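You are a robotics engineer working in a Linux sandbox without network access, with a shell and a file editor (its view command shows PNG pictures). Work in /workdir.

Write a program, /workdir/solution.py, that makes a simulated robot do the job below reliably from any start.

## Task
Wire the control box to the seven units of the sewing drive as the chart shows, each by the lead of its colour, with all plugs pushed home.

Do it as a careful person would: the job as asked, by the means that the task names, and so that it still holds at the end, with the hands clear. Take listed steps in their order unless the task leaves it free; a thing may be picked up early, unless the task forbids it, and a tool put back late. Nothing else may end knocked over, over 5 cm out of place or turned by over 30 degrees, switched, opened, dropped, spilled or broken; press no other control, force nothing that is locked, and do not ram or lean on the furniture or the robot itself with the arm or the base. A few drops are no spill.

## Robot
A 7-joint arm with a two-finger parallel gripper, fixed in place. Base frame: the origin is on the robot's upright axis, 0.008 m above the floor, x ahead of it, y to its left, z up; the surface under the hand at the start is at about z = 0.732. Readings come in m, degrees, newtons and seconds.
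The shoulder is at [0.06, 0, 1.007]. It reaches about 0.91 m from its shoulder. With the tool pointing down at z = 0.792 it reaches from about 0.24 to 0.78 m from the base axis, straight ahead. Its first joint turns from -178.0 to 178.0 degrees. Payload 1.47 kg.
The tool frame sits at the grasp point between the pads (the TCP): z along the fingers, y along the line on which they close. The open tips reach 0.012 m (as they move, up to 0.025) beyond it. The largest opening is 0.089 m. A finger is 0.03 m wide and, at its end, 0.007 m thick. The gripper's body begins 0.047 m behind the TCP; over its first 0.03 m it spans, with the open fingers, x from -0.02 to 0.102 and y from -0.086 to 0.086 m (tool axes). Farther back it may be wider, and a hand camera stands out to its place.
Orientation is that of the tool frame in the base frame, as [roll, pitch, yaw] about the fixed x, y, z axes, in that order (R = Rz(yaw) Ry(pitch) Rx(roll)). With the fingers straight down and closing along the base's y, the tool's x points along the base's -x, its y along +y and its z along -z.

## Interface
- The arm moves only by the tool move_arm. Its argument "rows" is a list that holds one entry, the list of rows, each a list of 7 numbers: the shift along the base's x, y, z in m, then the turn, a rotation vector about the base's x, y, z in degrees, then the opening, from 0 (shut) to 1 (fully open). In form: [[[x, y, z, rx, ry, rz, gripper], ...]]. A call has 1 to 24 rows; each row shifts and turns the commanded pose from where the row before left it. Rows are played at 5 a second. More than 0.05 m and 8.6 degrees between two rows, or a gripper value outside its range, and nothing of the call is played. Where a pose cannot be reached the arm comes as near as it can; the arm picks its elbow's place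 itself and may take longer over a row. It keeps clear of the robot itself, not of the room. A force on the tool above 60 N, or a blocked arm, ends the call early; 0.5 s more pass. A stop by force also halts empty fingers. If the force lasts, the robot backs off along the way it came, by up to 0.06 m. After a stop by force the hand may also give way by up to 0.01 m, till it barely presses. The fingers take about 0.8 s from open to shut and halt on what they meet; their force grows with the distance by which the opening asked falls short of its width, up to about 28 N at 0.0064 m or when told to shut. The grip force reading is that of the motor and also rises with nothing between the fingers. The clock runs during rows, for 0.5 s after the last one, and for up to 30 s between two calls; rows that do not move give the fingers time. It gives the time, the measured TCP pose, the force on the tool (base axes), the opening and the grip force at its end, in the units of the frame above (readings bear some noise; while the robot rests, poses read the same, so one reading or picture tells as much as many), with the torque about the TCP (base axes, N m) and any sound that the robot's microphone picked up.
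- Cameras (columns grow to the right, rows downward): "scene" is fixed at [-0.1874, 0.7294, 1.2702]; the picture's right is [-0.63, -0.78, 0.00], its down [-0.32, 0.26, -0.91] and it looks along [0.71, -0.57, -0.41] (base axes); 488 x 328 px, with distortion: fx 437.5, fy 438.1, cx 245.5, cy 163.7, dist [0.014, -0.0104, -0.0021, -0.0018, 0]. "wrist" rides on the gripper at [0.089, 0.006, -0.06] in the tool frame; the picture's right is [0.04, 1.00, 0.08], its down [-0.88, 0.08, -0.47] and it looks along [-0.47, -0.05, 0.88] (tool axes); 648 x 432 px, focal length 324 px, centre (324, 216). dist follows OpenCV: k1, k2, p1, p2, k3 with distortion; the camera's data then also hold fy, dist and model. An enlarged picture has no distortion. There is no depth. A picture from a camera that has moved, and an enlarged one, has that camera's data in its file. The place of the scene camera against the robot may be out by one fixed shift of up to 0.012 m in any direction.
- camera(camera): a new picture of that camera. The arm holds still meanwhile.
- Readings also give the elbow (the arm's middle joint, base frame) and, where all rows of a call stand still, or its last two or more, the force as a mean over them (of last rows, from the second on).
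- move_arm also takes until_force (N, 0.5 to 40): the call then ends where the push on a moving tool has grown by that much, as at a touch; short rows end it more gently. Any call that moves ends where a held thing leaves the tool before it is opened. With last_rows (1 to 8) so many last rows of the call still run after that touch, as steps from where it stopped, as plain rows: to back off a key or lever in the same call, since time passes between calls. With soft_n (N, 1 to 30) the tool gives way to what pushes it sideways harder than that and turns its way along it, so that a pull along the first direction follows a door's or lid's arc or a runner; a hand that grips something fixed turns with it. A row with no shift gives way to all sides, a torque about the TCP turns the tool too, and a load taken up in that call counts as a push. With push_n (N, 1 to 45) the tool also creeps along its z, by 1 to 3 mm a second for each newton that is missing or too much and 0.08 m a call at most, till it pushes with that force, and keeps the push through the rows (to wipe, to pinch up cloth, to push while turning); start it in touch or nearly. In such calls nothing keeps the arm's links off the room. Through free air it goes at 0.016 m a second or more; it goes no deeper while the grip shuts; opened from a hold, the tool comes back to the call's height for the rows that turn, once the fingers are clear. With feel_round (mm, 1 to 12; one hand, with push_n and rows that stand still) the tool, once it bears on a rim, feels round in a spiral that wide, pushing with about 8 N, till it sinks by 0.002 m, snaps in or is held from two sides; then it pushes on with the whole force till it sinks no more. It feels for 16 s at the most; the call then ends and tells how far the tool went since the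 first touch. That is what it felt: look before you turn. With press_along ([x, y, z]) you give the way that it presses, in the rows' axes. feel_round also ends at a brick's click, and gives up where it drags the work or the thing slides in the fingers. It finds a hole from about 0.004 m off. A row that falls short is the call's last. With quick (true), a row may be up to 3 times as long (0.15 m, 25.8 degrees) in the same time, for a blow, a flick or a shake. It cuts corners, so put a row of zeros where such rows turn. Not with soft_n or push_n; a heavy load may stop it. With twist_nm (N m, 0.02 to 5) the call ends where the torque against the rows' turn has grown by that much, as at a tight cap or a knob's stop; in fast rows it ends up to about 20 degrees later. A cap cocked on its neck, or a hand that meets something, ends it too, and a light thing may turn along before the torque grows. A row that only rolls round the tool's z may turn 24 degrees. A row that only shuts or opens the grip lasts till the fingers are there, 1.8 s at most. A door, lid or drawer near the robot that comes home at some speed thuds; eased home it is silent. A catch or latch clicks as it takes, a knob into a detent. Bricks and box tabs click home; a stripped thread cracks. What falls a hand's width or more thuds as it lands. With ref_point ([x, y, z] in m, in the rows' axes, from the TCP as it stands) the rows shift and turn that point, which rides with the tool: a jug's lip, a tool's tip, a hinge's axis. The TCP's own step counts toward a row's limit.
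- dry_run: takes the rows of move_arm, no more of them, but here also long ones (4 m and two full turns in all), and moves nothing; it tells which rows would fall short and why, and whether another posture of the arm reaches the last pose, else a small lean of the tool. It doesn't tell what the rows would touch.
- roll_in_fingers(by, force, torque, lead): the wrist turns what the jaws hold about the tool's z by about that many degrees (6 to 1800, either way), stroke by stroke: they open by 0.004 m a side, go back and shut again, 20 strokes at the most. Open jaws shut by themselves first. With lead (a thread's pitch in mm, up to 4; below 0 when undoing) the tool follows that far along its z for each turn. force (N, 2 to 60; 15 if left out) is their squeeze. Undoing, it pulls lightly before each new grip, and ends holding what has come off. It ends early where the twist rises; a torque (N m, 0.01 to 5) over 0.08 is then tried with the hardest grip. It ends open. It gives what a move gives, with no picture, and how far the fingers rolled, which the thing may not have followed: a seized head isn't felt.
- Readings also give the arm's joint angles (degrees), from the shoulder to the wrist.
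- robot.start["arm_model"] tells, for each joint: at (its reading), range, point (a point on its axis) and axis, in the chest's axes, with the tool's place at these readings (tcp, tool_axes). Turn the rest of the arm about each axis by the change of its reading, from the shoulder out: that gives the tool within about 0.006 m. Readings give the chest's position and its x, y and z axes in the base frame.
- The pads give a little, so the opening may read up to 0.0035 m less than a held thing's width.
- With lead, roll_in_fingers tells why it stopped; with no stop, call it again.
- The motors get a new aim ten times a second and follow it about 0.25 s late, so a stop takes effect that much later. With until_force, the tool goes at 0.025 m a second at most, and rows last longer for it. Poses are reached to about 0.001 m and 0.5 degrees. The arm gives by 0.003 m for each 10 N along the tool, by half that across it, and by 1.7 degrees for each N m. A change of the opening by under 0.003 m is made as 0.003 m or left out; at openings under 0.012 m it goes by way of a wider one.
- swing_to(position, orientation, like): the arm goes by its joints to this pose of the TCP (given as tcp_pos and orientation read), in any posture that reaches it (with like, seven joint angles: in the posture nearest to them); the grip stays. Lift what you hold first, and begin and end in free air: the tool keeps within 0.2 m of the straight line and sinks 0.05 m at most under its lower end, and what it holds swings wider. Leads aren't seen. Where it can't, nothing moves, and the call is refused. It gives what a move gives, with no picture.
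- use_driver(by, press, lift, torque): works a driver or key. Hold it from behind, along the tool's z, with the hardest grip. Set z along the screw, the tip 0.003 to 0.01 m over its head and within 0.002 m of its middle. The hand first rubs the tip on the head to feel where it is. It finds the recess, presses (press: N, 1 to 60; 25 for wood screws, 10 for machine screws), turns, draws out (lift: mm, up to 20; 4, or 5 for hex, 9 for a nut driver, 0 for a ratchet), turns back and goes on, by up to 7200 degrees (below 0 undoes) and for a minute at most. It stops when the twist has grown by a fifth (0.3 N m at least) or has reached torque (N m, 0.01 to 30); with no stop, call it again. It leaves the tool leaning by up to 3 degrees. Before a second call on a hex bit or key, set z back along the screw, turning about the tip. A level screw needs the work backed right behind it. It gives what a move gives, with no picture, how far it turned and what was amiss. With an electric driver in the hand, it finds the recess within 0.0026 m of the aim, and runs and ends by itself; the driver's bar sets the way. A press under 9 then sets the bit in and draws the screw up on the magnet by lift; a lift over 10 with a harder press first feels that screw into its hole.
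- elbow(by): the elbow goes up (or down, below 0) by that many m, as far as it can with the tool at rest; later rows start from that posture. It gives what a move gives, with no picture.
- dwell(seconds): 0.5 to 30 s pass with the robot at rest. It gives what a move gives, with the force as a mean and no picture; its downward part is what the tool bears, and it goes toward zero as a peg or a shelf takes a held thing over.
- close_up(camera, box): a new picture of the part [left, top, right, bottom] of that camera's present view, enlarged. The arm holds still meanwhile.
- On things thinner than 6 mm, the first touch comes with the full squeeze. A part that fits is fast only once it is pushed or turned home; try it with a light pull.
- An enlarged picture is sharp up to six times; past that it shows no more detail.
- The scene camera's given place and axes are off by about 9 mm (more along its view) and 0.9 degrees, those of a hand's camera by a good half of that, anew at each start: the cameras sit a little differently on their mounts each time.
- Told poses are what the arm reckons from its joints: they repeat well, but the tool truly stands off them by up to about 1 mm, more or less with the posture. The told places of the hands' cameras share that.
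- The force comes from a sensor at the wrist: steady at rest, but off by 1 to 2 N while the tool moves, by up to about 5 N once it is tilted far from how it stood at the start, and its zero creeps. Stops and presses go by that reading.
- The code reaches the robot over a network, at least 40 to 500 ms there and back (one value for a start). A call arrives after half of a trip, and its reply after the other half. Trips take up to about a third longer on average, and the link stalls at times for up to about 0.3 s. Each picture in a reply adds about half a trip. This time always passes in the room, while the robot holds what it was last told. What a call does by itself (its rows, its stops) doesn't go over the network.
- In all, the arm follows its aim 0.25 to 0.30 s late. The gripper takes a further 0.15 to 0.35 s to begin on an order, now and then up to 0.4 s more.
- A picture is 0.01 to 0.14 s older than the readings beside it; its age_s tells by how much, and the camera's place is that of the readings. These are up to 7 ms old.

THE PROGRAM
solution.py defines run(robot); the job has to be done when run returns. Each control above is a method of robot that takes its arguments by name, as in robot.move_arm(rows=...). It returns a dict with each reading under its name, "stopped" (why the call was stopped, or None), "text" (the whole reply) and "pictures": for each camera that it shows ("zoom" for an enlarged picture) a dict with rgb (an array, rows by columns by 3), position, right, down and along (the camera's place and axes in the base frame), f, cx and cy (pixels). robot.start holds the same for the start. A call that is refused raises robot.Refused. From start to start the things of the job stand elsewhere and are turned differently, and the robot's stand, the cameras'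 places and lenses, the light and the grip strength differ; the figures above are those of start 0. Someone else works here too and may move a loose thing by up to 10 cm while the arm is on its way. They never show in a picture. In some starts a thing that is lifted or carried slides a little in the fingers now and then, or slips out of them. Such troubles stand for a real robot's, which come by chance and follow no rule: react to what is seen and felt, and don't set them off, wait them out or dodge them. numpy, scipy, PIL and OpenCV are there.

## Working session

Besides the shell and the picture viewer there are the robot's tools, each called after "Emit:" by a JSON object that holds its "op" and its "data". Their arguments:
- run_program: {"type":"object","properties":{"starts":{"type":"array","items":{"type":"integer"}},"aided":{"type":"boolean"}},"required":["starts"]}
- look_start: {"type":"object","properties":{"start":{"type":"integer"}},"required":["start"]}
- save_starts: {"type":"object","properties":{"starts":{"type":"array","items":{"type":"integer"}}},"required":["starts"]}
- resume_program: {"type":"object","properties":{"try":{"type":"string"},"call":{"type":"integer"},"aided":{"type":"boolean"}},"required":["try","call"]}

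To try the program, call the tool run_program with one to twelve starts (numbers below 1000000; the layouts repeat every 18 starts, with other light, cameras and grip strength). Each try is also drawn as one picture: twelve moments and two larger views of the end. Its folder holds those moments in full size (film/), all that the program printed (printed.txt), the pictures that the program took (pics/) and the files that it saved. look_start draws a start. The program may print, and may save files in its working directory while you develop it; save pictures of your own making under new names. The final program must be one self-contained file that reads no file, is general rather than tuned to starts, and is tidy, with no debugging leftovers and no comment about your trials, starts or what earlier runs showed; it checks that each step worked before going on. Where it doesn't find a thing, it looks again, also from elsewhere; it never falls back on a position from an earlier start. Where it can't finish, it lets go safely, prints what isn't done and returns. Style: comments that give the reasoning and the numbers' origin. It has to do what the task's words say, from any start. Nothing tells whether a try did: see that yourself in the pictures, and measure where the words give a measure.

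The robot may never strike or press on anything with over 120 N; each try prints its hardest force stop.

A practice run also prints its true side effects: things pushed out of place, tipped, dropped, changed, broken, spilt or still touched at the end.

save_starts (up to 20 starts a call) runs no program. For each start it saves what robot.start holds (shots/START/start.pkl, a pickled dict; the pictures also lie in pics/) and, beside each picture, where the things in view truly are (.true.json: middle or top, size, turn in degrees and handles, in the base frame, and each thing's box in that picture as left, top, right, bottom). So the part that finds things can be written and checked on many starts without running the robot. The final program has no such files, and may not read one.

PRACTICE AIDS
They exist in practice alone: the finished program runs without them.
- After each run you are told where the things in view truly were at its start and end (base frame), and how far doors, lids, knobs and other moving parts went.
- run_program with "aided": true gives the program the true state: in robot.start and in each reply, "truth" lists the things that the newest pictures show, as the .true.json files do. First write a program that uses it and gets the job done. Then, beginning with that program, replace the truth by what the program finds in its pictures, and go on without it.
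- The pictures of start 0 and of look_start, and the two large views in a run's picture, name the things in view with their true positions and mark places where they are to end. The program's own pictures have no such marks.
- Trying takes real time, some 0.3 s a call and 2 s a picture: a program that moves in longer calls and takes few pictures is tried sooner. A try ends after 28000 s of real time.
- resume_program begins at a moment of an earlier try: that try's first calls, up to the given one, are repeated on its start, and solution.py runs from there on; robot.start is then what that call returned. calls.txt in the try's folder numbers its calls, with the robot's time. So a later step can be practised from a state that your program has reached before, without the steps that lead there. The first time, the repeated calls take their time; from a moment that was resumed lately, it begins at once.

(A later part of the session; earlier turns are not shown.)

Emit:
{"op": "run_program", "data": {"starts": [167,185,203,139,142,145,204,187,155,136,156,126]}}

```text
start 167: the program ran to its end; ended at 1546 s after 1034 calls; force stops 0; side effects: none; picture: runs/057_start167/film.png
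truly, at the start (base frame, m): blue lead middle [0.427, 0.23, 0.739]; blue plug middle [0.523, 0.462, 0.741], turned -29.0 degrees; blue plug middle [0.394, -0.02, 0.741], turned 177.0 degrees; green lead middle [0.527, 0.122, 0.739]; green plug middle [0.514, 0.366, 0.741], turned 10.0 degrees; green plug middle [0.564, -0.125, 0.741], turned -171.0 degrees; yellow lead middle [0.374, 0.284, 0.738]; yellow plug middle [0.384, 0.542, 0.741], turned -3.0 degrees; yellow plug middle [0.36, 0.027, 0.741], turned 177.0 degrees; red lead middle [0.548, 0.006, 0.738]; red plug middle [0.589, 0.255, 0.741], turned -9.0 degrees; red plug middle [0.546, -0.243, 0.741], turned -160.0 degrees; white lead middle [0.296, 0.051, 0.738]; white plug middle [0.302, 0.295, 0.741], turned -20.0 degrees; white plug middle [0.338, -0.198, 0.741], turned -160.0 degrees; orange lead middle [0.476, 0.262, 0.738]
truly, at the end (base frame, m): blue lead middle [0.489, 0.396, 0.752]; blue plug middle [0.606, 0.511, 0.778], turned -94.0 degrees; blue plug middle [0.59, 0.238, 0.778], turned -92.0 degrees; green lead middle [0.475, 0.232, 0.751]; green plug middle [0.595, 0.321, 0.777], turned -93.0 degrees; green plug middle [0.588, 0.204, 0.777], turned -93.0 degrees; yellow lead middle [0.47, 0.298, 0.755]; yellow plug middle [0.6, 0.406, 0.777], turned -93.0 degrees; yellow plug middle [0.586, 0.17, 0.778], turned -93.0 degrees; red lead middle [0.496, 0.062, 0.758]; red plug middle [0.582, 0.137, 0.777], turned -95.0 degrees; red plug middle [0.566, -0.127, 0.778], turned -96.0 degrees; white lead middle [0.464, -0.037, 0.754]; white plug middle [0.58, 0.103, 0.778], turned -94.0 degrees; white plug middle [0.562, -0.203, 0.777], turned -93.0 degrees; orange lead middle [0.487, 0.082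, 0.754]

start 185: the program ran to its end; ended at 1592 s after 952 calls; force stops 0; side effects: none; picture: runs/057_start185/film.png
truly, at the start (base frame, m): blue lead middle [0.429, 0.23, 0.739]; blue plug middle [0.526, 0.461, 0.741], turned -31.0 degrees; blue plug middle [0.395, -0.02, 0.741], turned 177.0 degrees; green lead middle [0.526, 0.122, 0.739]; green plug middle [0.512, 0.365, 0.741], turned 10.0 degrees; green plug middle [0.557, -0.127, 0.741], turned -175.0 degrees; yellow lead middle [0.374, 0.284, 0.738]; yellow plug middle [0.384, 0.542, 0.741], turned -3.0 degrees; yellow plug middle [0.36, 0.027, 0.741], turned 177.0 degrees; red lead middle [0.548, 0.005, 0.738]; red plug middle [0.59, 0.254, 0.741], turned -10.0 degrees; red plug middle [0.544, -0.243, 0.741], turned -160.0 degrees; white lead middle [0.3, 0.057, 0.738]; white plug middle [0.291, 0.307, 0.741], turned -8.0 degrees; white plug middle [0.332, -0.194, 0.741], turned -165.0 degrees; orange lead middle [0.475, 0.262, 0.738]
truly, at the end (base frame, m): blue lead middle [0.481, 0.377, 0.754]; blue plug middle [0.606, 0.511, 0.777], turned -95.0 degrees; blue plug middle [0.59, 0.238, 0.778], turned -93.0 degrees; green lead middle [0.486, 0.279, 0.752]; green plug middle [0.595, 0.321, 0.777], turned -93.0 degrees; green plug middle [0.588, 0.204, 0.777], turned 84.0 degrees; yellow lead middle [0.47, 0.3, 0.756]; yellow plug middle [0.6, 0.406, 0.778], turned -93.0 degrees; yellow plug middle [0.586, 0.17, 0.778], turned -93.0 degrees; red lead middle [0.466, 0.035, 0.753]; red plug middle [0.582, 0.137, 0.777], turned -94.0 degrees; red plug middle [0.566, -0.128, 0.777], turned -94.0 degrees; white lead middle [0.463, -0.037, 0.755]; white plug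 middle [0.58, 0.102, 0.778], turned -93.0 degrees; white plug middle [0.562, -0.203, 0.777], turned -93.0 degrees; orange lead middle [0.488, 0.082, 0.758]

start 203: the program ran to its end; ended at 1810 s after 1155 calls; force stops 0; side effects: none; picture: runs/057_start203/film.png
truly, at the start (base frame, m): blue lead middle [0.427, 0.23, 0.739]; blue plug middle [0.522, 0.461, 0.741], turned -29.0 degrees; blue plug middle [0.394, -0.019, 0.741], turned 175.0 degrees; green lead middle [0.527, 0.122, 0.739]; green plug middle [0.514, 0.366, 0.741], turned 10.0 degrees; green plug middle [0.566, -0.125, 0.741], turned -169.0 degrees; yellow lead middle [0.374, 0.284, 0.738]; yellow plug middle [0.384, 0.542, 0.741], turned -3.0 degrees; yellow plug middle [0.36, 0.027, 0.741], turned 177.0 degrees; red lead middle [0.548, 0.005, 0.738]; red plug middle [0.588, 0.254, 0.741], turned -8.0 degrees; red plug middle [0.546, -0.243, 0.741], turned -160.0 degrees; white lead middle [0.295, 0.051, 0.738]; white plug middle [0.308, 0.287, 0.741], turned -32.0 degrees; white plug middle [0.335, -0.196, 0.741], turned -165.0 degrees; orange lead middle [0.476, 0.261, 0.738]
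truly, at the end (base frame, m): blue lead middle [0.485, 0.392, 0.753]; blue plug middle [0.606, 0.511, 0.777], turned -94.0 degrees; blue plug middle [0.59, 0.238, 0.778], turned -94.0 degrees; green lead middle [0.487, 0.223, 0.757]; green plug middle [0.595, 0.321, 0.777], turned -94.0 degrees; green plug middle [0.588, 0.204, 0.777], turned 87.0 degrees; yellow lead middle [0.469, 0.296, 0.756]; yellow plug middle [0.6, 0.406, 0.778], turned -94.0 degrees; yellow plug middle [0.586, 0.17, 0.778], turned -94.0 degrees; red lead middle [0.466, 0.035, 0.752]; red plug middle [0.582, 0.137, 0.777], turned -94.0 degrees; red plug middle [0.566, -0.128, 0.777], turned -94.0 degrees; white lead middle [0.465, -0.034, 0.754]; white plug middle [0.58, 0.103, 0.778], turned -94.0 degrees; white plug middle [0.562, -0.203, 0.777], turned -93.0 degrees; orange lead middle [0.468, 0.068, 0.754]

start 139: the program ran to its end; ended at 1570 s after 900 calls; force stops 0; side effects: none; picture: runs/057_start139/film.png
truly, at the start (base frame, m): blue lead middle [0.211, 0.512, 0.749]; blue plug middle [0.091, 0.723, 0.752], turned 0.0 degrees; blue plug middle [0.401, 0.349, 0.752], turned -110.0 degrees; green lead middle [0.388, 0.491, 0.749]; green plug middle [0.253, 0.699, 0.752], turned 43.0 degrees; green plug middle [0.564, 0.356, 0.752], turned -80.0 degrees; yellow lead middle [0.213, 0.409, 0.75]; yellow plug middle [0.031, 0.583, 0.752], turned 38.0 degrees; yellow plug middle [0.335, 0.19, 0.752], turned -162.0 degrees; red lead middle [0.403, 0.399, 0.749]; red plug middle [0.262, 0.612, 0.752], turned 34.0 degrees; red plug middle [0.551, 0.197, 0.752], turned -125.0 degrees; white lead middle [0.307, 0.281, 0.749]; white plug middle [0.114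, 0.442, 0.752], turned 67.0 degrees; white plug middle [0.472, 0.089, 0.752], turned -126.0 degrees; orange lead middle [0.282, 0.547, 0.75]
truly, at the end (base frame, m): blue lead middle [0.158, 0.626, 0.766]; blue plug middle [0.153, 0.791, 0.789], turned -46.0 degrees; blue plug middle [0.345, 0.599, 0.789], turned -45.0 degrees; green lead middle [0.315, 0.503, 0.772]; green plug middle [0.288, 0.657, 0.789], turned -46.0 degrees; green plug middle [0.37, 0.575, 0.789], turned -44.0 degrees; yellow lead middle [0.225, 0.543, 0.768]; yellow plug middle [0.228, 0.717, 0.789], turned -45.0 degrees; yellow plug middle [0.394, 0.551, 0.789], turned -45.0 degrees; red lead middle [0.473, 0.397, 0.781]; red plug middle [0.417, 0.525, 0.789], turned -45.0 degrees; red plug middle [0.604, 0.337, 0.789], turned -46.0 degrees; white lead middle [0.468, 0.319, 0.767]; white plug middle [0.441, 0.501, 0.789], turned -45.0 degrees; white plug middle [0.658, 0.285, 0.789], turned -45.0 degrees; orange lead middle [0.404, 0.363, 0.763]

start 142: the program ran to its end; ended at 1439 s after 863 calls; force stops 0; side effects: none; picture: runs/057_start142/film.png
truly, at the start (base frame, m): blue lead middle [0.515, 0.163, 0.752]; blue plug middle [0.557, 0.417, 0.755], turned -9.0 degrees; blue plug middle [0.466, -0.089, 0.755], turned 170.0 degrees; green lead middle [0.545, -0.027, 0.752]; green plug middle [0.585, 0.226, 0.755], turned -14.0 degrees; green plug middle [0.579, -0.266, 0.755], turned -141.0 degrees; yellow lead middle [0.503, 0.148, 0.754]; yellow plug middle [0.597, 0.385, 0.755], turned -6.0 degrees; yellow plug middle [0.4, -0.087, 0.755], turned 149.0 degrees; red lead middle [0.542, -0.09, 0.754]; red plug middle [0.552, 0.158, 0.755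], turned -8.0 degrees; red plug middle [0.446, -0.311, 0.755], turned 136.0 degrees; white lead middle [0.368, -0.143, 0.752]; white plug middle [0.393, 0.1, 0.755], turned -28.0 degrees; orange lead middle [0.603, 0.1, 0.752]; orange plug middle [0.68, 0.338, 0.755], turned -24.0 degrees
truly, at the end (base frame, m): blue lead middle [0.562, 0.248, 0.768]; blue plug middle [0.692, 0.372, 0.792], turned -95.0 degrees; blue plug middle [0.668, 0.101, 0.792], turned -95.0 degrees; green lead middle [0.565, 0.077, 0.768]; green plug middle [0.675, 0.183, 0.792], turned -95.0 degrees; green plug middle [0.665, 0.067, 0.792], turned -94.0 degrees; yellow lead middle [0.553, 0.172, 0.769]; yellow plug middle [0.683, 0.268, 0.792], turned -95.0 degrees; yellow plug middle [0.662, 0.033, 0.792], turned -95.0 degrees; red lead middle [0.531, -0.126, 0.764]; red plug middle [0.657, -0.001, 0.792], turned -95.0 degrees; red plug middle [0.634, -0.265, 0.792], turned -95.0 degrees; white lead middle [0.53, -0.18, 0.773]; white plug middle [0.654, -0.035, 0.792], turned -95.0 degrees; white plug middle [0.627, -0.34, 0.792], turned -96.0 degrees; orange lead middle [0.522, -0.102, 0.767]

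start 145: the program ran to its end; ended at 1751 s after 961 calls; force stops 0; side effects: none; picture: runs/057_start145/film.png
truly, at the start (base frame, m): blue lead middle [0.411, 0.345, 0.742]; blue plug middle [0.485, 0.586, 0.744], turned -34.0 degrees; blue plug middle [0.427, 0.104, 0.744], turned -152.0 degrees; green lead middle [0.553, 0.265, 0.741]; green plug middle [0.583, 0.51, 0.744], turned 15.0 degrees; green plug middle [0.516, 0.019, 0.744], turned -172.0 degrees; yellow lead middle [0.353, 0.339, 0.742]; yellow plug middle [0.331, 0.584, 0.744], turned 37.0 degrees; yellow plug middle [0.308, 0.088, 0.745], turned 163.0 degrees; red lead middle [0.517, 0.175, 0.742]; red plug middle [0.579, 0.401, 0.744], turned -37.0 degrees; red plug middle [0.531, -0.065, 0.744], turned 154.0 degrees; white lead middle [0.33, 0.233, 0.741]; white plug middle [0.328, 0.488, 0.744], turned 0.0 degrees; white plug middle [0.329, -0.022, 0.744], turned -180.0 degrees; orange lead middle [0.429, 0.265, 0.743]
truly, at the end (base frame, m): blue lead middle [0.499, 0.503, 0.76]; blue plug middle [0.632, 0.632, 0.781], turned -96.0 degrees; blue plug middle [0.601, 0.36, 0.781], turned -97.0 degrees; green lead middle [0.49, 0.348, 0.758]; green plug middle [0.611, 0.443, 0.781], turned -96.0 degrees; green plug middle [0.598, 0.326, 0.781], turned -96.0 degrees; yellow lead middle [0.49, 0.439, 0.761]; yellow plug middle [0.621, 0.528, 0.781], turned -96.0 degrees; yellow plug middle [0.594, 0.293, 0.781], turned -96.0 degrees; red lead middle [0.469, 0.138, 0.756]; red plug middle [0.588, 0.259, 0.78], turned -96.0 degrees; red plug middle [0.558, -0.004, 0.78], turned -98.0 degrees; white lead middle [0.459, 0.086, 0.761]; white plug middle [0.585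, 0.226, 0.781], turned -96.0 degrees; white plug middle [0.55, -0.078, 0.781], turned -97.0 degrees; orange lead middle [0.448, 0.145, 0.756]

start 204: the program ran to its end; ended at 1976 s after 1106 calls; force stops 0; side effects: none; picture: runs/057_start204/film.png
truly, at the start (base frame, m): blue lead middle [0.407, 0.382, 0.743]; blue plug middle [0.299, 0.61, 0.746], turned 24.0 degrees; blue plug middle [0.583, 0.213, 0.746], turned -108.0 degrees; green lead middle [0.488, 0.396, 0.743]; green plug middle [0.632, 0.194, 0.746], turned -165.0 degrees; yellow lead middle [0.29, 0.377, 0.745]; yellow plug middle [0.132, 0.579, 0.746], turned 43.0 degrees; yellow plug middle [0.435, 0.165, 0.746], turned -152.0 degrees; red lead middle [0.399, 0.306, 0.744]; red plug middle [0.237, 0.486, 0.746], turned 5.0 degrees; red plug middle [0.613, 0.174, 0.746], turned -111.0 degrees; white lead middle [0.452, 0.191, 0.745]; white plug middle [0.237, 0.324, 0.746], turned 55.0 degrees; white plug middle [0.675, 0.087, 0.746], turned -97.0 degrees; orange lead middle [0.374, 0.409, 0.744]; orange plug middle [0.236, 0.621, 0.746], turned 36.0 degrees
truly, at the end (base frame, m): blue lead middle [0.3, 0.525, 0.756]; blue plug middle [0.306, 0.7, 0.783], turned -50.0 degrees; blue plug middle [0.478, 0.487, 0.783], turned -52.0 degrees; green lead middle [0.414, 0.393, 0.755]; green plug middle [0.426, 0.552, 0.783], turned -50.0 degrees; green plug middle [0.5, 0.461, 0.782], turned -50.0 degrees; yellow lead middle [0.396, 0.438, 0.767]; yellow plug middle [0.372, 0.619, 0.783], turned 129.0 degrees; yellow plug middle [0.521, 0.434, 0.783], turned 131.0 degrees; red lead middle [0.542, 0.223, 0.758]; red plug middle [0.54, 0.407, 0.782], turned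 -51.0 degrees; red plug middle [0.707, 0.201, 0.782], turned -50.0 degrees; white lead middle [0.575, 0.196, 0.758]; white plug middle [0.561, 0.381, 0.782], turned -51.0 degrees; white plug middle [0.754, 0.143, 0.782], turned -52.0 degrees; orange lead middle [0.555, 0.222, 0.771]

start 187: the program ran to its end; ended at 1733 s after 1096 calls; force stops 0; side effects: none; picture: runs/057_start187/film.png
truly, at the start (base frame, m): blue lead middle [0.498, 0.203, 0.741]; blue plug middle [0.484, 0.456, 0.745], turned 3.0 degrees; blue plug middle [0.491, -0.049, 0.744], turned -170.0 degrees; green lead middle [0.581, 0.18, 0.741]; green plug middle [0.538, 0.435, 0.744], turned 9.0 degrees; green plug middle [0.62, -0.075, 0.744], turned -171.0 degrees; yellow lead middle [0.392, 0.239, 0.741]; yellow plug middle [0.354, 0.485, 0.744], turned -9.0 degrees; yellow plug middle [0.406, -0.014, 0.744], turned 168.0 degrees; red lead middle [0.536, 0.077, 0.741]; red plug middle [0.567, 0.331, 0.744], turned 2.0 degrees; red plug middle [0.498, -0.176, 0.744], turned 172.0 degrees; white lead middle [0.304, 0.058, 0.737]; white plug middle [0.344, 0.279, 0.744], turned -69.0 degrees; white plug middle [0.384, -0.178, 0.744], turned -148.0 degrees; orange lead middle [0.516, 0.311, 0.742]
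truly, at the end (base frame, m): blue lead middle [0.481, 0.413, 0.757]; blue plug middle [0.591, 0.556, 0.782], turned -87.0 degrees; blue plug middle [0.607, 0.286, 0.782], turned -86.0 degrees; green lead middle [0.575, 0.249, 0.758]; green plug middle [0.604, 0.366, 0.782], turned -86.0 degrees; green plug middle [0.611, 0.251, 0.782], turned -87.0 degrees; yellow lead middle [0.483, 0.323, 0.759]; yellow plug middle [0.598, 0.451, 0.782], turned -87.0 degrees; yellow plug middle [0.613, 0.216, 0.782], turned -86.0 degrees; red lead middle [0.505, 0.041, 0.755]; red plug middle [0.613, 0.182, 0.781], turned -86.0 degrees; red plug middle [0.629, -0.083, 0.782], turned -86.0 degrees; white lead middle [0.515, -0.022, 0.759]; white plug middle [0.615, 0.147, 0.782], turned -87.0 degrees; white plug middle [0.634, -0.158, 0.782], turned -87.0 degrees; orange lead middle [0.502, 0.012, 0.769]

start 155: the program ran to its end; ended at 2206 s after 1154 calls; force stops 0; side effects: none; picture: runs/057_start155/film.png
truly, at the start (base frame, m): blue lead middle [0.208, 0.508, 0.754]; blue plug middle [0.026, 0.658, 0.755], turned 20.0 degrees; blue plug middle [0.438, 0.424, 0.755], turned -124.0 degrees; green lead middle [0.313, 0.438, 0.754]; green plug middle [0.111, 0.593, 0.755], turned 45.0 degrees; green plug middle [0.482, 0.264, 0.755], turned -176.0 degrees; yellow lead middle [0.122, 0.358, 0.753]; yellow plug middle [-0.081, 0.472, 0.755], turned 93.0 degrees; yellow plug middle [0.288, 0.174, 0.755], turned -118.0 degrees; red lead middle [0.305, 0.434, 0.754]; red plug middle [0.165, 0.643, 0.755], turned 54.0 degrees; red plug middle [0.448, 0.225, 0.755], turned -156.0 degrees; white lead middle [0.245, 0.256, 0.752]; white plug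 middle [0.036, 0.402, 0.755], turned 55.0 degrees; white plug middle [0.452, 0.107, 0.755], turned -125.0 degrees; orange lead middle [0.23, 0.481, 0.753]
truly, at the end (base frame, m): blue lead middle [0.11, 0.603, 0.771]; blue plug middle [0.026, 0.772, 0.791], turned -39.0 degrees; blue plug middle [0.235, 0.594, 0.791], turned -40.0 degrees; green lead middle [0.158, 0.498, 0.768]; green plug middle [0.17, 0.65, 0.791], turned -40.0 degrees; green plug middle [0.26, 0.573, 0.791], turned -41.0 degrees; yellow lead middle [0.112, 0.549, 0.768]; yellow plug middle [0.106, 0.705, 0.791], turned -40.0 degrees; yellow plug middle [0.286, 0.551, 0.792], turned -40.0 degrees; red lead middle [0.329, 0.391, 0.77]; red plug middle [0.309, 0.528, 0.791], turned -42.0 degrees; red plug middle [0.511, 0.356, 0.791], turned -42.0 degrees; white lead middle [0.378, 0.326, 0.774]; white plug middle [0.335, 0.506, 0.791], turned -41.0 degrees; white plug middle [0.569, 0.308, 0.791], turned -41.0 degrees; orange lead middle [0.335, 0.389, 0.773]

start 136: the program ran to its end; ended at 3035 s after 1454 calls; force stops 0; side effects: none; picture: runs/057_start136/film.png
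truly, at the start (base frame, m): blue lead middle [0.324, 0.508, 0.747]; blue plug middle [0.125, 0.644, 0.747], turned 37.0 degrees; blue plug middle [0.493, 0.372, 0.747], turned -176.0 degrees; green lead middle [0.536, 0.362, 0.745]; green plug middle [0.383, 0.571, 0.748], turned 33.0 degrees; green plug middle [0.696, 0.16, 0.747], turned -141.0 degrees; yellow lead middle [0.273, 0.363, 0.744]; yellow plug middle [0.071, 0.522, 0.747], turned 45.0 degrees; yellow plug middle [0.435, 0.179, 0.747], turned -178.0 degrees; red lead middle [0.447, 0.364, 0.745]; red plug middle [0.302, 0.574, 0.747], turned 37.0 degrees; red plug middle [0.595, 0.155, 0.747], turned -145.0 degrees; white lead middle [0.345, 0.247, 0.744]; white plug middle [0.144, 0.384, 0.747], turned 47.0 degrees; white plug middle [0.502, 0.068, 0.747], turned -145.0 degrees; orange lead middle [0.474, 0.418, 0.745]
truly, at the end (base frame, m): blue lead middle [0.266, 0.546, 0.766]; blue plug middle [0.248, 0.724, 0.786], turned -46.0 degrees; blue plug middle [0.427, 0.525, 0.786], turned 132.0 degrees; green lead middle [0.414, 0.43, 0.766]; green plug middle [0.375, 0.584, 0.786], turned -47.0 degrees; green plug middle [0.451, 0.499, 0.786], turned -48.0 degrees; yellow lead middle [0.306, 0.475, 0.761]; yellow plug middle [0.318, 0.647, 0.786], turned -48.0 degrees; yellow plug middle [0.475, 0.473, 0.786], turned -48.0 degrees; red lead middle [0.5, 0.268, 0.76]; red plug middle [0.497, 0.445, 0.786], turned -48.0 degrees; red plug middle [0.675, 0.248, 0.786], turned -48.0 degrees; white lead middle [0.503, 0.202, 0.755]; white plug middle [0.276, 0.31, 0.747], turned 56.0 degrees; white plug middle [0.725, 0.192, 0.786], turned -48.0 degrees; orange lead middle [0.478, 0.345, 0.768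]
Not done: the white lead is not in port 5.

start 156: the program ran to its end; ended at 1475 s after 982 calls; force stops 0; side effects: none; picture: runs/057_start156/film.png
truly, at the start (base frame, m): blue lead middle [0.198, 0.525, 0.74]; blue plug middle [0.022, 0.712, 0.743], turned 43.0 degrees; blue plug middle [0.371, 0.335, 0.743], turned -137.0 degrees; green lead middle [0.35, 0.557, 0.74]; green plug middle [0.19, 0.733, 0.743], turned 27.0 degrees; green plug middle [0.49, 0.363, 0.743], turned 168.0 degrees; yellow lead middle [0.188, 0.428, 0.74]; yellow plug middle [-0.011, 0.579, 0.743], turned 58.0 degrees; yellow plug middle [0.36, 0.253, 0.743], turned -100.0 degrees; red lead middle [0.282, 0.466, 0.74]; red plug middle [0.088, 0.589, 0.743], turned 93.0 degrees; red plug middle [0.454, 0.288, 0.743], turned -123.0 degrees; white lead middle [0.24, 0.3, 0.74]; white plug middle [0.077, 0.492, 0.743], turned 27.0 degrees; white plug middle [0.398, 0.104, 0.743], turned -157.0 degrees; orange lead middle [0.293, 0.498, 0.74]
truly, at the end (base frame, m): blue lead middle [0.191, 0.621, 0.755]; blue plug middle [0.19, 0.802, 0.779], turned -49.0 degrees; blue plug middle [0.369, 0.594, 0.779], turned -50.0 degrees; green lead middle [0.317, 0.572, 0.756]; green plug middle [0.314, 0.659, 0.779], turned -50.0 degrees; green plug middle [0.391, 0.569, 0.779], turned -50.0 degrees; yellow lead middle [0.236, 0.56, 0.756]; yellow plug middle [0.259, 0.723, 0.779], turned -50.0 degrees; yellow plug middle [0.413, 0.543, 0.779], turned -49.0 degrees; red lead middle [0.424, 0.353, 0.754]; red plug middle [0.433, 0.517, 0.779], turned -50.0 degrees; red plug middle [0.605, 0.316, 0.779], turned -49.0 degrees; white lead middle [0.471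, 0.303, 0.76]; white plug middle [0.455, 0.492, 0.779], turned -50.0 degrees; white plug middle [0.654, 0.259, 0.779], turned -50.0 degrees; orange lead middle [0.408, 0.362, 0.756]

start 126: the program ran to its end; ended at 1754 s after 1049 calls; force stops 0; side effects: none; picture: runs/057_start126/film.png
truly, at the start (base frame, m): blue lead middle [0.546, 0.271, 0.735]; blue plug middle [0.523, 0.527, 0.738], turned 3.0 degrees; blue plug middle [0.571, 0.018, 0.738], turned -167.0 degrees; green lead middle [0.526, 0.038, 0.735]; green plug middle [0.55, 0.294, 0.738], turned -12.0 degrees; green plug middle [0.506, -0.219, 0.738], turned 175.0 degrees; yellow lead middle [0.337, 0.111, 0.735]; yellow plug middle [0.335, 0.358, 0.738], turned 19.0 degrees; yellow plug middle [0.322, -0.126, 0.738], turned -138.0 degrees; red lead middle [0.478, 0.102, 0.736]; red plug middle [0.438, 0.345, 0.738], turned 18.0 degrees; red plug middle [0.414, -0.132, 0.738], turned 140.0 degrees; white lead middle [0.373, 0.014, 0.735]; white plug middle [0.393, 0.269, 0.738], turned -4.0 degrees; white plug middle [0.36, -0.242, 0.738], turned 179.0 degrees; orange lead middle [0.476, 0.194, 0.735]
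truly, at the end (base frame, m): blue lead middle [0.522, 0.306, 0.749]; blue plug middle [0.564, 0.468, 0.776], turned -87.0 degrees; blue plug middle [0.576, 0.198, 0.776], turned -87.0 degrees; green lead middle [0.469, 0.161, 0.753]; green plug middle [0.573, 0.278, 0.776], turned -87.0 degrees; green plug middle [0.578, 0.163, 0.776], turned -87.0 degrees; yellow lead middle [0.449, 0.25, 0.753]; yellow plug middle [0.569, 0.363, 0.776], turned -88.0 degrees; yellow plug middle [0.579, 0.128, 0.776], turned -88.0 degrees; red lead middle [0.468, -0.039, 0.752]; red plug middle [0.579, 0.094, 0.776], turned -88.0 degrees; red plug middle [0.59, -0.171, 0.776], turned -87.0 degrees; white lead middle [0.476, -0.1, 0.755]; white plug middle [0.58, 0.059, 0.776], turned -87.0 degrees; white plug middle [0.594, -0.246, 0.776], turned -88.0 degrees; orange lead middle [0.46, -0.01, 0.752]
```

```bash
cd /workdir; ./fin 057; ./sq 057 | sed 's/stopped in row[^|]*line, //g; s/c0 w1[0-4][0-9]* =True/./g' | cut -c1-900
```

```text
057_start126 : 14 seated, least score 0.72 most gap 2.0
057_start136 Not done: the white lead is not in port 5. : 12 seated, least score -0.11 most gap 0.1
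057_start139 : 14 seated, least score 0.76 most gap 2.0
057_start142 : 14 seated, least score 0.84 most gap 1.5
057_start145 : 14 seated, least score 0.78 most gap 1.5
057_start155 : 14 seated, least score 0.79 most gap 3.0
057_start156 : 14 seated, least score 0.76 most gap 1.0
057_start167 : 14 seated, least score 0.81 most gap 1.5
057_start185 : 14 seated, least score 0.86 most gap 1.0
057_start187 : 14 seated, least score 0.69 most gap 1.0
057_start203 : 14 seated, least score 0.77 most gap 0.5
057_start204 : 14 seated, least score 0.73 most gap -0.0
-- 057_start126
| c0 body w161 . | c0 body w129 c0 body w164 c0 w15 =True | c0 w c0 body w115 . | . | c90 body w115 c90 w073 rolled 53 . | c20 cord w032 . | c0 cord w035 c0 w c0 cord w032 . | c0 body w115 . | . | . | . | . | . | .
-- 057_start136
| c0 cord w014 . | c0 body w115 . | . | . | . | c0 cord w c0 cord w032 c90 cord w c90 body w119 c90 body w119 c90 cord w032 c20 | c0 body w c0 body w c0 cord w036 c0 body w c0 w c0 cord w032 c0 | c0 body w115 . | . | c0 body w148 c0 w c0 body w158 c90 w072 rolled -53 c90 w072 rolled 53 c90 body w119 c90 | . | . | c90 w072 rolled 53 c90 w076 rolled -53 c90 body w119 c90 w c90 w076 rolled 53 c90 body w119 c90 | . | . | c90 w072 rolled 53 SNAG [-0.2, 0.2, 0.5] c90 w072 rolled -53 c90 cord w029 c90 w072 rolled -53 c90 w072 rolled 53 . | .
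-- 057_start139
| c0 cord w035 c0 w112 REAR PUSH =True | c0 body w112 . | c0 cord w035 c0 cord w c0 w112 CARRY HIGH 0.0112 [-2.6, 3.5, -1.0] CARRY FAILED 0.0112  | . | . | c0 cord w035 . | . | . | c0 cord w035 . | . | . | . | . | . | .
-- 057_start142
| . | c0 w112 REAR PUSH =True | . | . | . | c0 w122 CARRY FAILED 0.0027  | . | c0 w c0 cord w037 . | . | c0 body w143 . | . | . | . | . | .
-- 057_start145
| . | c0 body w107 . | . | . | c0 cord w035 . | c0 cord w061 HELD FAST 0.0061 c0 cord w035 c0 cord w035 . | c0 body w c0 body w c0 cord w032 . | . | . | c0 w139 | c0 w c0 cord w032 . | . | . | . | c0 cord w029 c0 cord w029 .
-- 057_start155
| . | c0 body w156 . | . | c0 cord w036 . | c0 body w c0 body w c0 cord w036 c0 body w108 . | . | . | c0 cord w032 blind c0 cord w036 c0 body w c0 cord w032 c0 cord w028 c0 body w112 c0 | c0 cord w028 c0 body w108 c0 cord w028 c0 w c0 body w108 c0 body w112 c0 | . | c0 cord w036 c0 cord w028 . | . | . | . | . | c0 cord w028 .
-- 057_start156
| . | . | c0 w c0 body w111 . | . | . | c0 cord w033 . | c0 w c0 body w111 . | . | . | c0 cord w037 . | . | . | . | .
-- 057_start167
| c0 cord w021 . | . | c0 w111 REAR PUSH =True | c0 cord w027 c0 w124 c0 w124 c0 body w111 . | . | c0 w111 REAR PUSH =True | . | . | c0 cord w027 c0 w145 REAR PUSH =True | . | c0 w111 REAR PUSH =True | c0 w111 REAR PUSH =True | c0 w111 REAR PUSH =True | .
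-- 057_start185
| c0 cord w017 . | . | . | c0 cord w027 c0 cord w032 c0 w c0 body w111 . | . | . | . | c0 w c0 body w145 . | c0 w141 REAR PUSH =True | c0 cord w027 . | . | . | . | .
-- 057_start187
| . | c0 body w108 . | . | c0 body w c0 body w c0 cord w036 c0 body w c0 body w c0 cord w032 c0 | . | . | c0 w c0 cord w032 . | c0 w156 w148 =True | c0 cord w036 c0 cord w032 c0 body w c0 cord w028 . | c0 w144 REAR PUSH =True | . | . | . | . | .
-- 057_start203
| . | c0 cord w02 c0 w112 REAR PUSH =False | RESEAT 0.0112 [-0.37, -0.79, -0.04] =True | c0 w112 REAR PUSH =False | RESEAT 0.0112 [-0.19, 0.07, 0.0] =True | . | c0 w112 REAR PUSH =True | c0 w112 REAR PUSH =True | c0 cord w033 c0 cord w033 c0 w112 REAR PUSH =True | c0 cord w033 . | . | c0 cord w029 c0 cord w029 . | . | c0 w112 REAR PUSH =True | c0 w112 REAR PUSH =True | c0 w112 REAR PUSH =True
-- 057_start204
| . | . | . | c0 cord w036 c0 w c0 cord w033 c0 body w149 c20 w175 =True | . | . | c0 body w109 . | c0 cord w036 c0 cord w026 c0 cord w c0 body w112 . | c0 cord w026 c0 w c0 cord w026 . | . | c0 cord w036 c0 cord w026 c0 body w116 . | . | . | c0 cord w023 c0 body w139 .
```

```bash
cd /workdir; cat final.sh; cat fin; wc -l src/*.py; ls
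```

```text
#!/bin/sh
# builds the tidy file (no DEV lines) into $1
cd /workdir && python3 - "$1" <<'PY'
import glob,re,sys,ast
t=''.join(open(f).read() for f in sorted(glob.glob('src/*.py')) if 'z_dev' not in f)
t=''.join(l for l in t.splitlines(True) if '# DEV' not in l)
t=re.sub(r'\n{4,}','\n\n\n',t)
lines=t.split('\n');out=[]
for i,l in enumerate(lines):
    prev=next((p for p in reversed(out) if p),None)
    top=l and not l[0].isspace()
    if top and prev is not None and out[-1]=='' and i>14 and (l.startswith(('def ','class ')) or prev[0].isspace()):
        while out[-1]=='': out.pop()
        out+=['','']
    out.append(l)
t='\n'.join(out).rstrip()+'\n'
ast.parse(t)
open(sys.argv[1],'w').write(t)
PY
#!/bin/bash
for d in runs/$1_start*; do echo -n "${d#runs/} $(cat $d/printed.txt | tr '\n' ' ' | cut -c1-300): "; grep -E "^seated" $d/log.txt | tail -18 | python3 -c "
import sys,re
d={}
for l in sys.stdin:
    m=re.match(r'(seated\w*) (.*?) (\[.*)',l); f=eval(m.group(3)); d[m.group(2)]=(m.group(1),max(f))
print(sum(v[0]=='seated' for v in d.values()),'seated, least score',min(v[1][0] for v in d.values()),'most gap',-min(v[1][1] for v in d.values()))
"; done
   103 src/a_head.py
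   197 src/b_arm.py
   122 src/c_marks.py
   269 src/d_survey.py
   278 src/e_leads.py
    90 src/f_grasp.py
   117 src/f_hold.py
   352 src/g_hand.py
   531 src/h_job.py
    16 src/z_dev.py
  2075 total
ba0.py
build.sh
cal0.npy
data
dev.py
e1.py
e2.py
e3.py
e4.py
e5.py
e6.py
e7.py
e8.py
e9.py
ed.py
edge_tail.py
ev.py
fin
final.sh
kin.py
lg
miss.py
mk.sh
mont.py
ov.py
pic.py
pics
ports.py
prof.py
resume.txt
resume_body.py
resume_tail.py
rp.py
runs
shots
snapf.py
snapf2.py
solution.py
sq
src
src_v1
src_v10
src_v11
src_v12
src_v13
src_v2
src_v3
src_v4
src_v5
src_v6
src_v7
src_v8
src_v9
st.py
start0
t1.py
t10.py
t11.py
t12.py
t13.py
t14.py
t15.py
t16.py
t17.py
t18.py
t19.py
t2.py
t20.py
t21.py
t22.py
t23.py
t24.py
t25.py
t26.py
t3.py
t30.py
t31.py
t32.py
t4.py
t40.py
t41.py
t42.py
t43.py
t5.py
t50.py
t51.py
t52.py
t53.py
t54.py
t55.py
t6.py
t60.py
t61.py
t62.py
t63.py
t7.py
t70.py
t71.py
t72.py
t73.py
t74.py
t8.py
t9.py
t_rough.py
tk.py
util.py
v
wrap.py
xlib.py
```

```bash
cd /workdir; ./lg 057_start136 170 | head -190
```

```text
chart ['blue', 'green', 'yellow', 'red', 'white', 'orange', 'purple'] [0, 2, 1, 4, 5, 3, 6] [0.9, 0.94, 0.92, 0.94, 0.94, 0.93, 0.93]
bench felt 0.0025
===== 76.5 the unit for port 2 green
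close green [([0.1669, 0.015, 0.006], 82, 0.93, 0)]
plan 7 False None 0
by cord [-0.1754, 0.0481, 0.0022] [0.0375, 0.1761, 0.0] [0.0495, 0.0305, 0.006] -60.0 -0.0545 0.0312
take 0 -12 0.0 height 0.0013 width 0.0014 wanted 0.0075
close green [([0.1269, 0.0283, 0.006], 67, 0.94, 0)]
plan 7 False (17, -16, 117) 0
take 17 -16 0.0 height 0.0015 width 0.0108 wanted 0.0118
plug in the unit for port 2 green [0.0177, -0.0, 0.0347] 17 0.0
RESULT the unit for port 2 green True
===== 207.9 port 2 green
close green [([-0.2447, 0.15, 0.006], -83, 0.92, 0)]
plan 7 False (7, 0, 313) 1
by body 108.0 68 -0.016 [-0.1971, 0.2202, 0.006] -40.0 0.016644897
take 0 0 0.0045 height 0.0047 width 0.0115 wanted 0.0118
close green [([-0.2079, 0.2166, 0.006], -94, 0.93, 0)]
plan 7 False (7, 0, 0) 0
take 7 0 0.0 height 0.0016 width 0.0115 wanted 0.0118
plug in port 2 green [0.0211, -0.0, 0.025] 7 0.0
RESULT port 2 green True
===== 337.6 the unit for port 6 orange
close orange [([-0.2346, 0.1096, 0.006], -84, 0.94, 0)]
plan 7 False (7, 0, 1) 1
take 7 0 0.0 height 0.0016 width 0.0115 wanted 0.0118
plug in the unit for port 6 orange [0.0205, 0.0, 0.0251] 7 -0.0
RESULT the unit for port 6 orange True
===== 409.2 port 6 orange
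close orange [([0.2359, 0.0638, 0.006], 87, 0.95, 0)]
plan 7 False (7, 0, 56) 0
spread 0.0034
take 7 0 0.0 height 0.0018 width 0.0115 wanted 0.0118
plug in port 6 orange [0.0207, -0.0, 0.0252] 7 -0.0
RESULT port 6 orange True
===== 495.0 the unit for port 1 blue
close blue [([0.4068, 0.1608, 0.006], 81, 1.0, 0)]
plan 7 False (7, 0, 0) 0
take 7 0 0.0 height 0.0016 width 0.0148 wanted 0.0147
plug in the unit for port 1 blue [0.0204, 0.0, 0.0249] 7 1.5
RESULT the unit for port 1 blue True
===== 570.2 port 1 blue
close blue [([-0.0754, 0.1026, 0.006], -97, 1.0, 0)]
by cord [0.1088, 0.098, 0.0022] [0.1846, 0.1197, 0.0] [0.1336, 0.1236, 0.006] 28.0172 0.0547 0.058
spread 0.0051
spread 0.0064
take 0 0 0.0 height 0.0056 width 0 wanted 0.0075
close blue [([-0.0748, 0.1028, 0.006], -96, 1.0, 0)]
by cord [0.0704, 0.0965, 0.0022] [0.1598, 0.0083, 0.0] [0.0844, 0.0978, 0.006] -3.0008 0.0492 0.0218
take 0 0 0.0 height 0.0018 width 0.0032 wanted 0.0075
close blue [([0.0876, 0.1032, 0.006], -86, 1.0, 90)]
by cord [0.1875, 0.081, 0.0022] [0.0336, 0.0218, 0.0] [0.118, 0.1029, 0.006] 47.2173 0.1193 0.0048
spread 0.0054
spread 0.0049
take 0 0 0.0 height 0.0044 width 0.0 wanted 0.0075
close blue [([0.0746, 0.1151, 0.006], -89, 0.99, 90)]
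by body 159 159 0.0 [-0.0338, 0.1803, 0.006] 0.0 0.16499554
take 0 0 0.0045 height 0.0055 width 0.0119 wanted 0.0119
close blue [([-0.0232, 0.1795, 0.006], -96, 0.97, 90)]
by body 35.0 15 0.008 [-0.004, 0.2372, 0.006] -20.0 0.16333224
take 0 0 0.0045 height 0.0046 width 0.0119 wanted 0.0119
close blue [([0.0039, 0.2305, 0.006], -115, 0.94, 90)]
by cord [0.0884, 0.1849, 0.0022] [0.0336, 0.0218, 0.0] [0.0314, 0.2169, 0.006] 48.5963 0.1543 0.0042
take 0 0 0.0 height 0.0016 width 0.0032 wanted 0.0075
close blue [([0.0562, 0.2143, 0.006], -85, 0.82, 20)]
===== 903.8 the unit for port 4 red
close red [([-0.2606, 0.1774, 0.006], -109, 0.93, 0)]
plan 7 False (7, 0, 537) 0
by body 88.0 38 0.02 [-0.2712, 0.1493, 0.006] 0.0 0.027229873
take 0 0 0.0045 height 0.0134 width 0 wanted 0.0118
close red [([-0.2608, 0.1769, 0.006], -110, 0.95, 0)]
plan 7 False (7, 0, 470) 0
by body 132.0 97 0.014 [-0.2711, 0.1488, 0.006] 20.0 0.027319271
take 0 0 0.0045 height 0.0135 width 0 wanted 0.0118
close red [([-0.2607, 0.1769, 0.006], -110, 0.95, 0)]
plan 7 False (7, 0, 634) 0
by cord [0.0463, 0.1436, 0.0022] [-0.0185, 0.0571, 0.0] [-0.2321, 0.1666, 0.006] 60.0 0.0138 0.0174
take 0 0 0.0 height 0.0018 width 0.0036 wanted 0.0075
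close red [([-0.2411, 0.1682, 0.006], -111, 0.94, 0)]
plan 7 False (7, 0, 406) 0
by body 304.0 264 -0.016 [-0.2512, 0.1399, 0.006] 20.0 0.02747214
take 0 0 0.0045 height 0.0092 width 0 wanted 0.0118
close red [([-0.2409, 0.1687, 0.006], -111, 0.94, 0)]
plan 7 False (7, 0, 176) 0
take 7 0 0.0 height 0.0103 width 0 wanted 0.0118
close red [([-0.2412, 0.1686, 0.006], -111, 0.94, 0)]
by cord [-0.1882, 0.1467, 0.0022] [-0.1522, -0.0494, 0.0] [-0.2889, 0.1223, 0.006] -60.0 0.028 0.0446
spread 0.0053
take 0 0 0.0 height 0.0016 width 0.0032 wanted 0.0075
close red [([-0.3549, 0.1527, 0.006], -167, 0.94, 0)]
===== 1183.0 port 4 red
close red [([0.068, 0.2009, 0.006], 91, 0.96, 0)]
plan 7 False (7, 0, 204) 0
by body 213 213 0.0 [0.1109, 0.1753, 0.006] 0.0 0.026608575
take 0 0 0.0045 height 0.0056 width 0.0115 wanted 0.0118
close red [([0.1124, 0.1747, 0.006], 89, 0.94, 0)]
plan 7 False (7, 0, 0) 0
take 7 0 0.0 height 0.0017 width 0.0115 wanted 0.0118
plug in port 4 red [0.0206, 0.0, 0.0252] 7 0.0
RESULT port 4 red True
===== 1302.3 the unit for port 4 red
close red [([-0.3518, 0.1542, 0.006], -148, 0.94, 0)]
plan 7 False (7, 0, 0) 0
take 7 0 0.0 height 0.0017 width 0.0119 wanted 0.0118
plug in the unit for port 4 red [0.0199, 0.0, 0.025] 7 -0.0
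RESULT the unit for port 4 red True
===== 1374.3 port 1 blue
close blue [([0.0192, 0.191, 0.006], -74, 1.0, 0)]
plan 7 False (7, 0, 223) 0
by body 182.0 132 0.02 [0.0061, 0.2495, 0.006] 0.0 0.17288747
take 0 0 0.0045 height 0.0052 width 0.0148 wanted 0.0147
close blue [([0.0109, 0.2435, 0.006], -102, 0.94, 0)]
plan 7 False (7, 0, 88) 0
spread 0.0032
spread 0.0052
take 7 0 0.0 height 0.0045 width 0 wanted 0.0147
close blue [([0.0112, 0.2433, 0.006], -102, 0.96, 0)]
by body 2 2 0.0 [0.0151, 0.2629, 0.006] -20.0 0.17025685
take 0 0 0.0 height 0.0018 width 0.0158 wanted 0.0147
close blue [([0.0168, 0.2614, 0.006], -113, 0.99, 90)]
take 0 24 0.0 height 0.001 width 0.0072 wanted 0.009
rolled -53 0.0016 0.0072
close blue [([0.0192, 0.2601, 0.006], -102, 0.98, 90)]
take 0 -24 0.0 height 0.001 width 0.0072 wanted 0.009
rolled 53 -0.0001 0.0065
close blue [([0.0188, 0.2633, 0.006], -105, 1.0, 90)]
by body 0 0 0.0 [0.0037, 0.2467, 0.006] 20.0 0.18434335
take 0 0 0.0 height 0.0018 width 0.0119 wanted 0.0119
close blue [([0.0078, 0.2461, 0.006], -96, 0.97, 90)]
===== 1767.1 the unit for port 7 purple
close purple [([-0.2541, 0.1955, 0.006], -116, 1.0, 0)]
plan 7 False (7, 0, 0) 0
take 7 0 0.0 height 0.0015 width 0.0148 wanted 0.0147
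plug in the unit for port 7 purple [0.0209, 0.0, 0.0248] 7 0.0
RESULT the unit for port 7 purple True
===== 1848.3 port 7 purple
close purple [([0.0109, 0.1832, 0.006], 93, 1.0, 0)]
plan 7 False (7, 0, 51) 0
take 7 0 0.0 height 0.0019 width 0.0148 wanted 0.0147
plug in port 7 purple [0.0199, 0.0, 0.0251] 7 0.0
RESULT port 7 purple True
===== 1921.6 port 1 blue
close blue [([0.0078, 0.2461, 0.006], -96, 0.98, 90)]
spread 0.0042
take 0 -24 0.0 height 0.0009 width 0.0072 wanted 0.009
rolled 53 -0.0001 0.0072
close blue [([0.0111, 0.2503, 0.006], -104, 1.0, 90)]
take 0 24 0.0 height 0.001 width 0.0076 wanted 0.009
rolled -53 0.0016 0.0076
close blue [([0.0152, 0.2513, 0.006], -99, 0.99, 90)]
by body 0 0 0.0 [0.0016, 0.2335, 0.006] 0.0 0.18001933
take 0 0 0.0 height 0.0017 width 0.0119 wanted 0.0119
close blue [([0.0018, 0.2336, 0.006], -98, 1.0, 90)]
spread 0.0046
spread 0.0048
take 0 -24 0.0 height 0.0045 width 0 wanted 0.009
close blue [([0.0018, 0.2338, 0.006], -98, 0.99, 90)]
spread 0.0047
spread 0.0041
take 0 -24 0.0 height 0.002 width 0.0076 wanted 0.009
rolled 53 -0.0005 0.0076
close blue [([0.0042, 0.237, 0.006], -102, 1.0, 90)]
by body 21 21 0.0 [0.0184, 0.2543, 0.006] -20.0 0.18029536
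take 0 0 0.0045 height 0.0053 width 0.0119 wanted 0.0119
close blue [([0.0197, 0.2542, 0.006], -113, 0.99, 90)]
===== 2358.0 the unit for port 3 yellow
close yellow [([0.3386, 0.2794, 0.006], 95, 0.96, 0)]
plan 7 False (7, 0, 0) 0
take 7 0 0.0 height 0.0015 width 0.0115 wanted 0.0118
plug in the unit for port 3 yellow [0.0208, 0.0, 0.025] 7 0.0
RESULT the unit for port 3 yellow True
===== 2435.2 port 3 yellow
close yellow [([-0.1466, 0.2325, 0.006], -116, 0.95, 0)]
plan 7 False (7, 0, 26) 0
take 7 0 0.0 height 0.0016 width 0.0115 wanted 0.0118
plug in port 3 yellow [0.0203, 0.0, 0.0249] 7 0.0
RESULT port 3 yellow True
===== 2523.5 port 1 blue
close blue [([0.022, 0.2542, 0.006], -107, 0.98, 90)]
take 0 -24 0.0 height 0.0007 width 0.0072 wanted 0.009
rolled 53 0.0002 0.0072
SNAG [-0.2, 0.2, 0.5]
close blue [([0.0281, 0.2481, 0.006], -105, 0.99, 90)]
take 0 24 0.0 height 0.0009 width 0.0072 wanted 0.009
rolled -53 0.0024 0.0072
close blue [([0.0298, 0.2513, 0.006], -93, 1.0, 90)]
by cord [0.1446, 0.2355, 0.0022] [0.0123, -0.038, 0.0] [0.0602, 0.248, 0.006] -27.3049 0.1719 0.0054
take 0 0 0.0 height 0.0019 width 0.0029 wanted 0.0075
close blue [([0.0568, 0.2549, 0.006], -112, 1.0, 90)]
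take 0 24 0.0 height 0.001 width 0.0072 wanted 0.009
```

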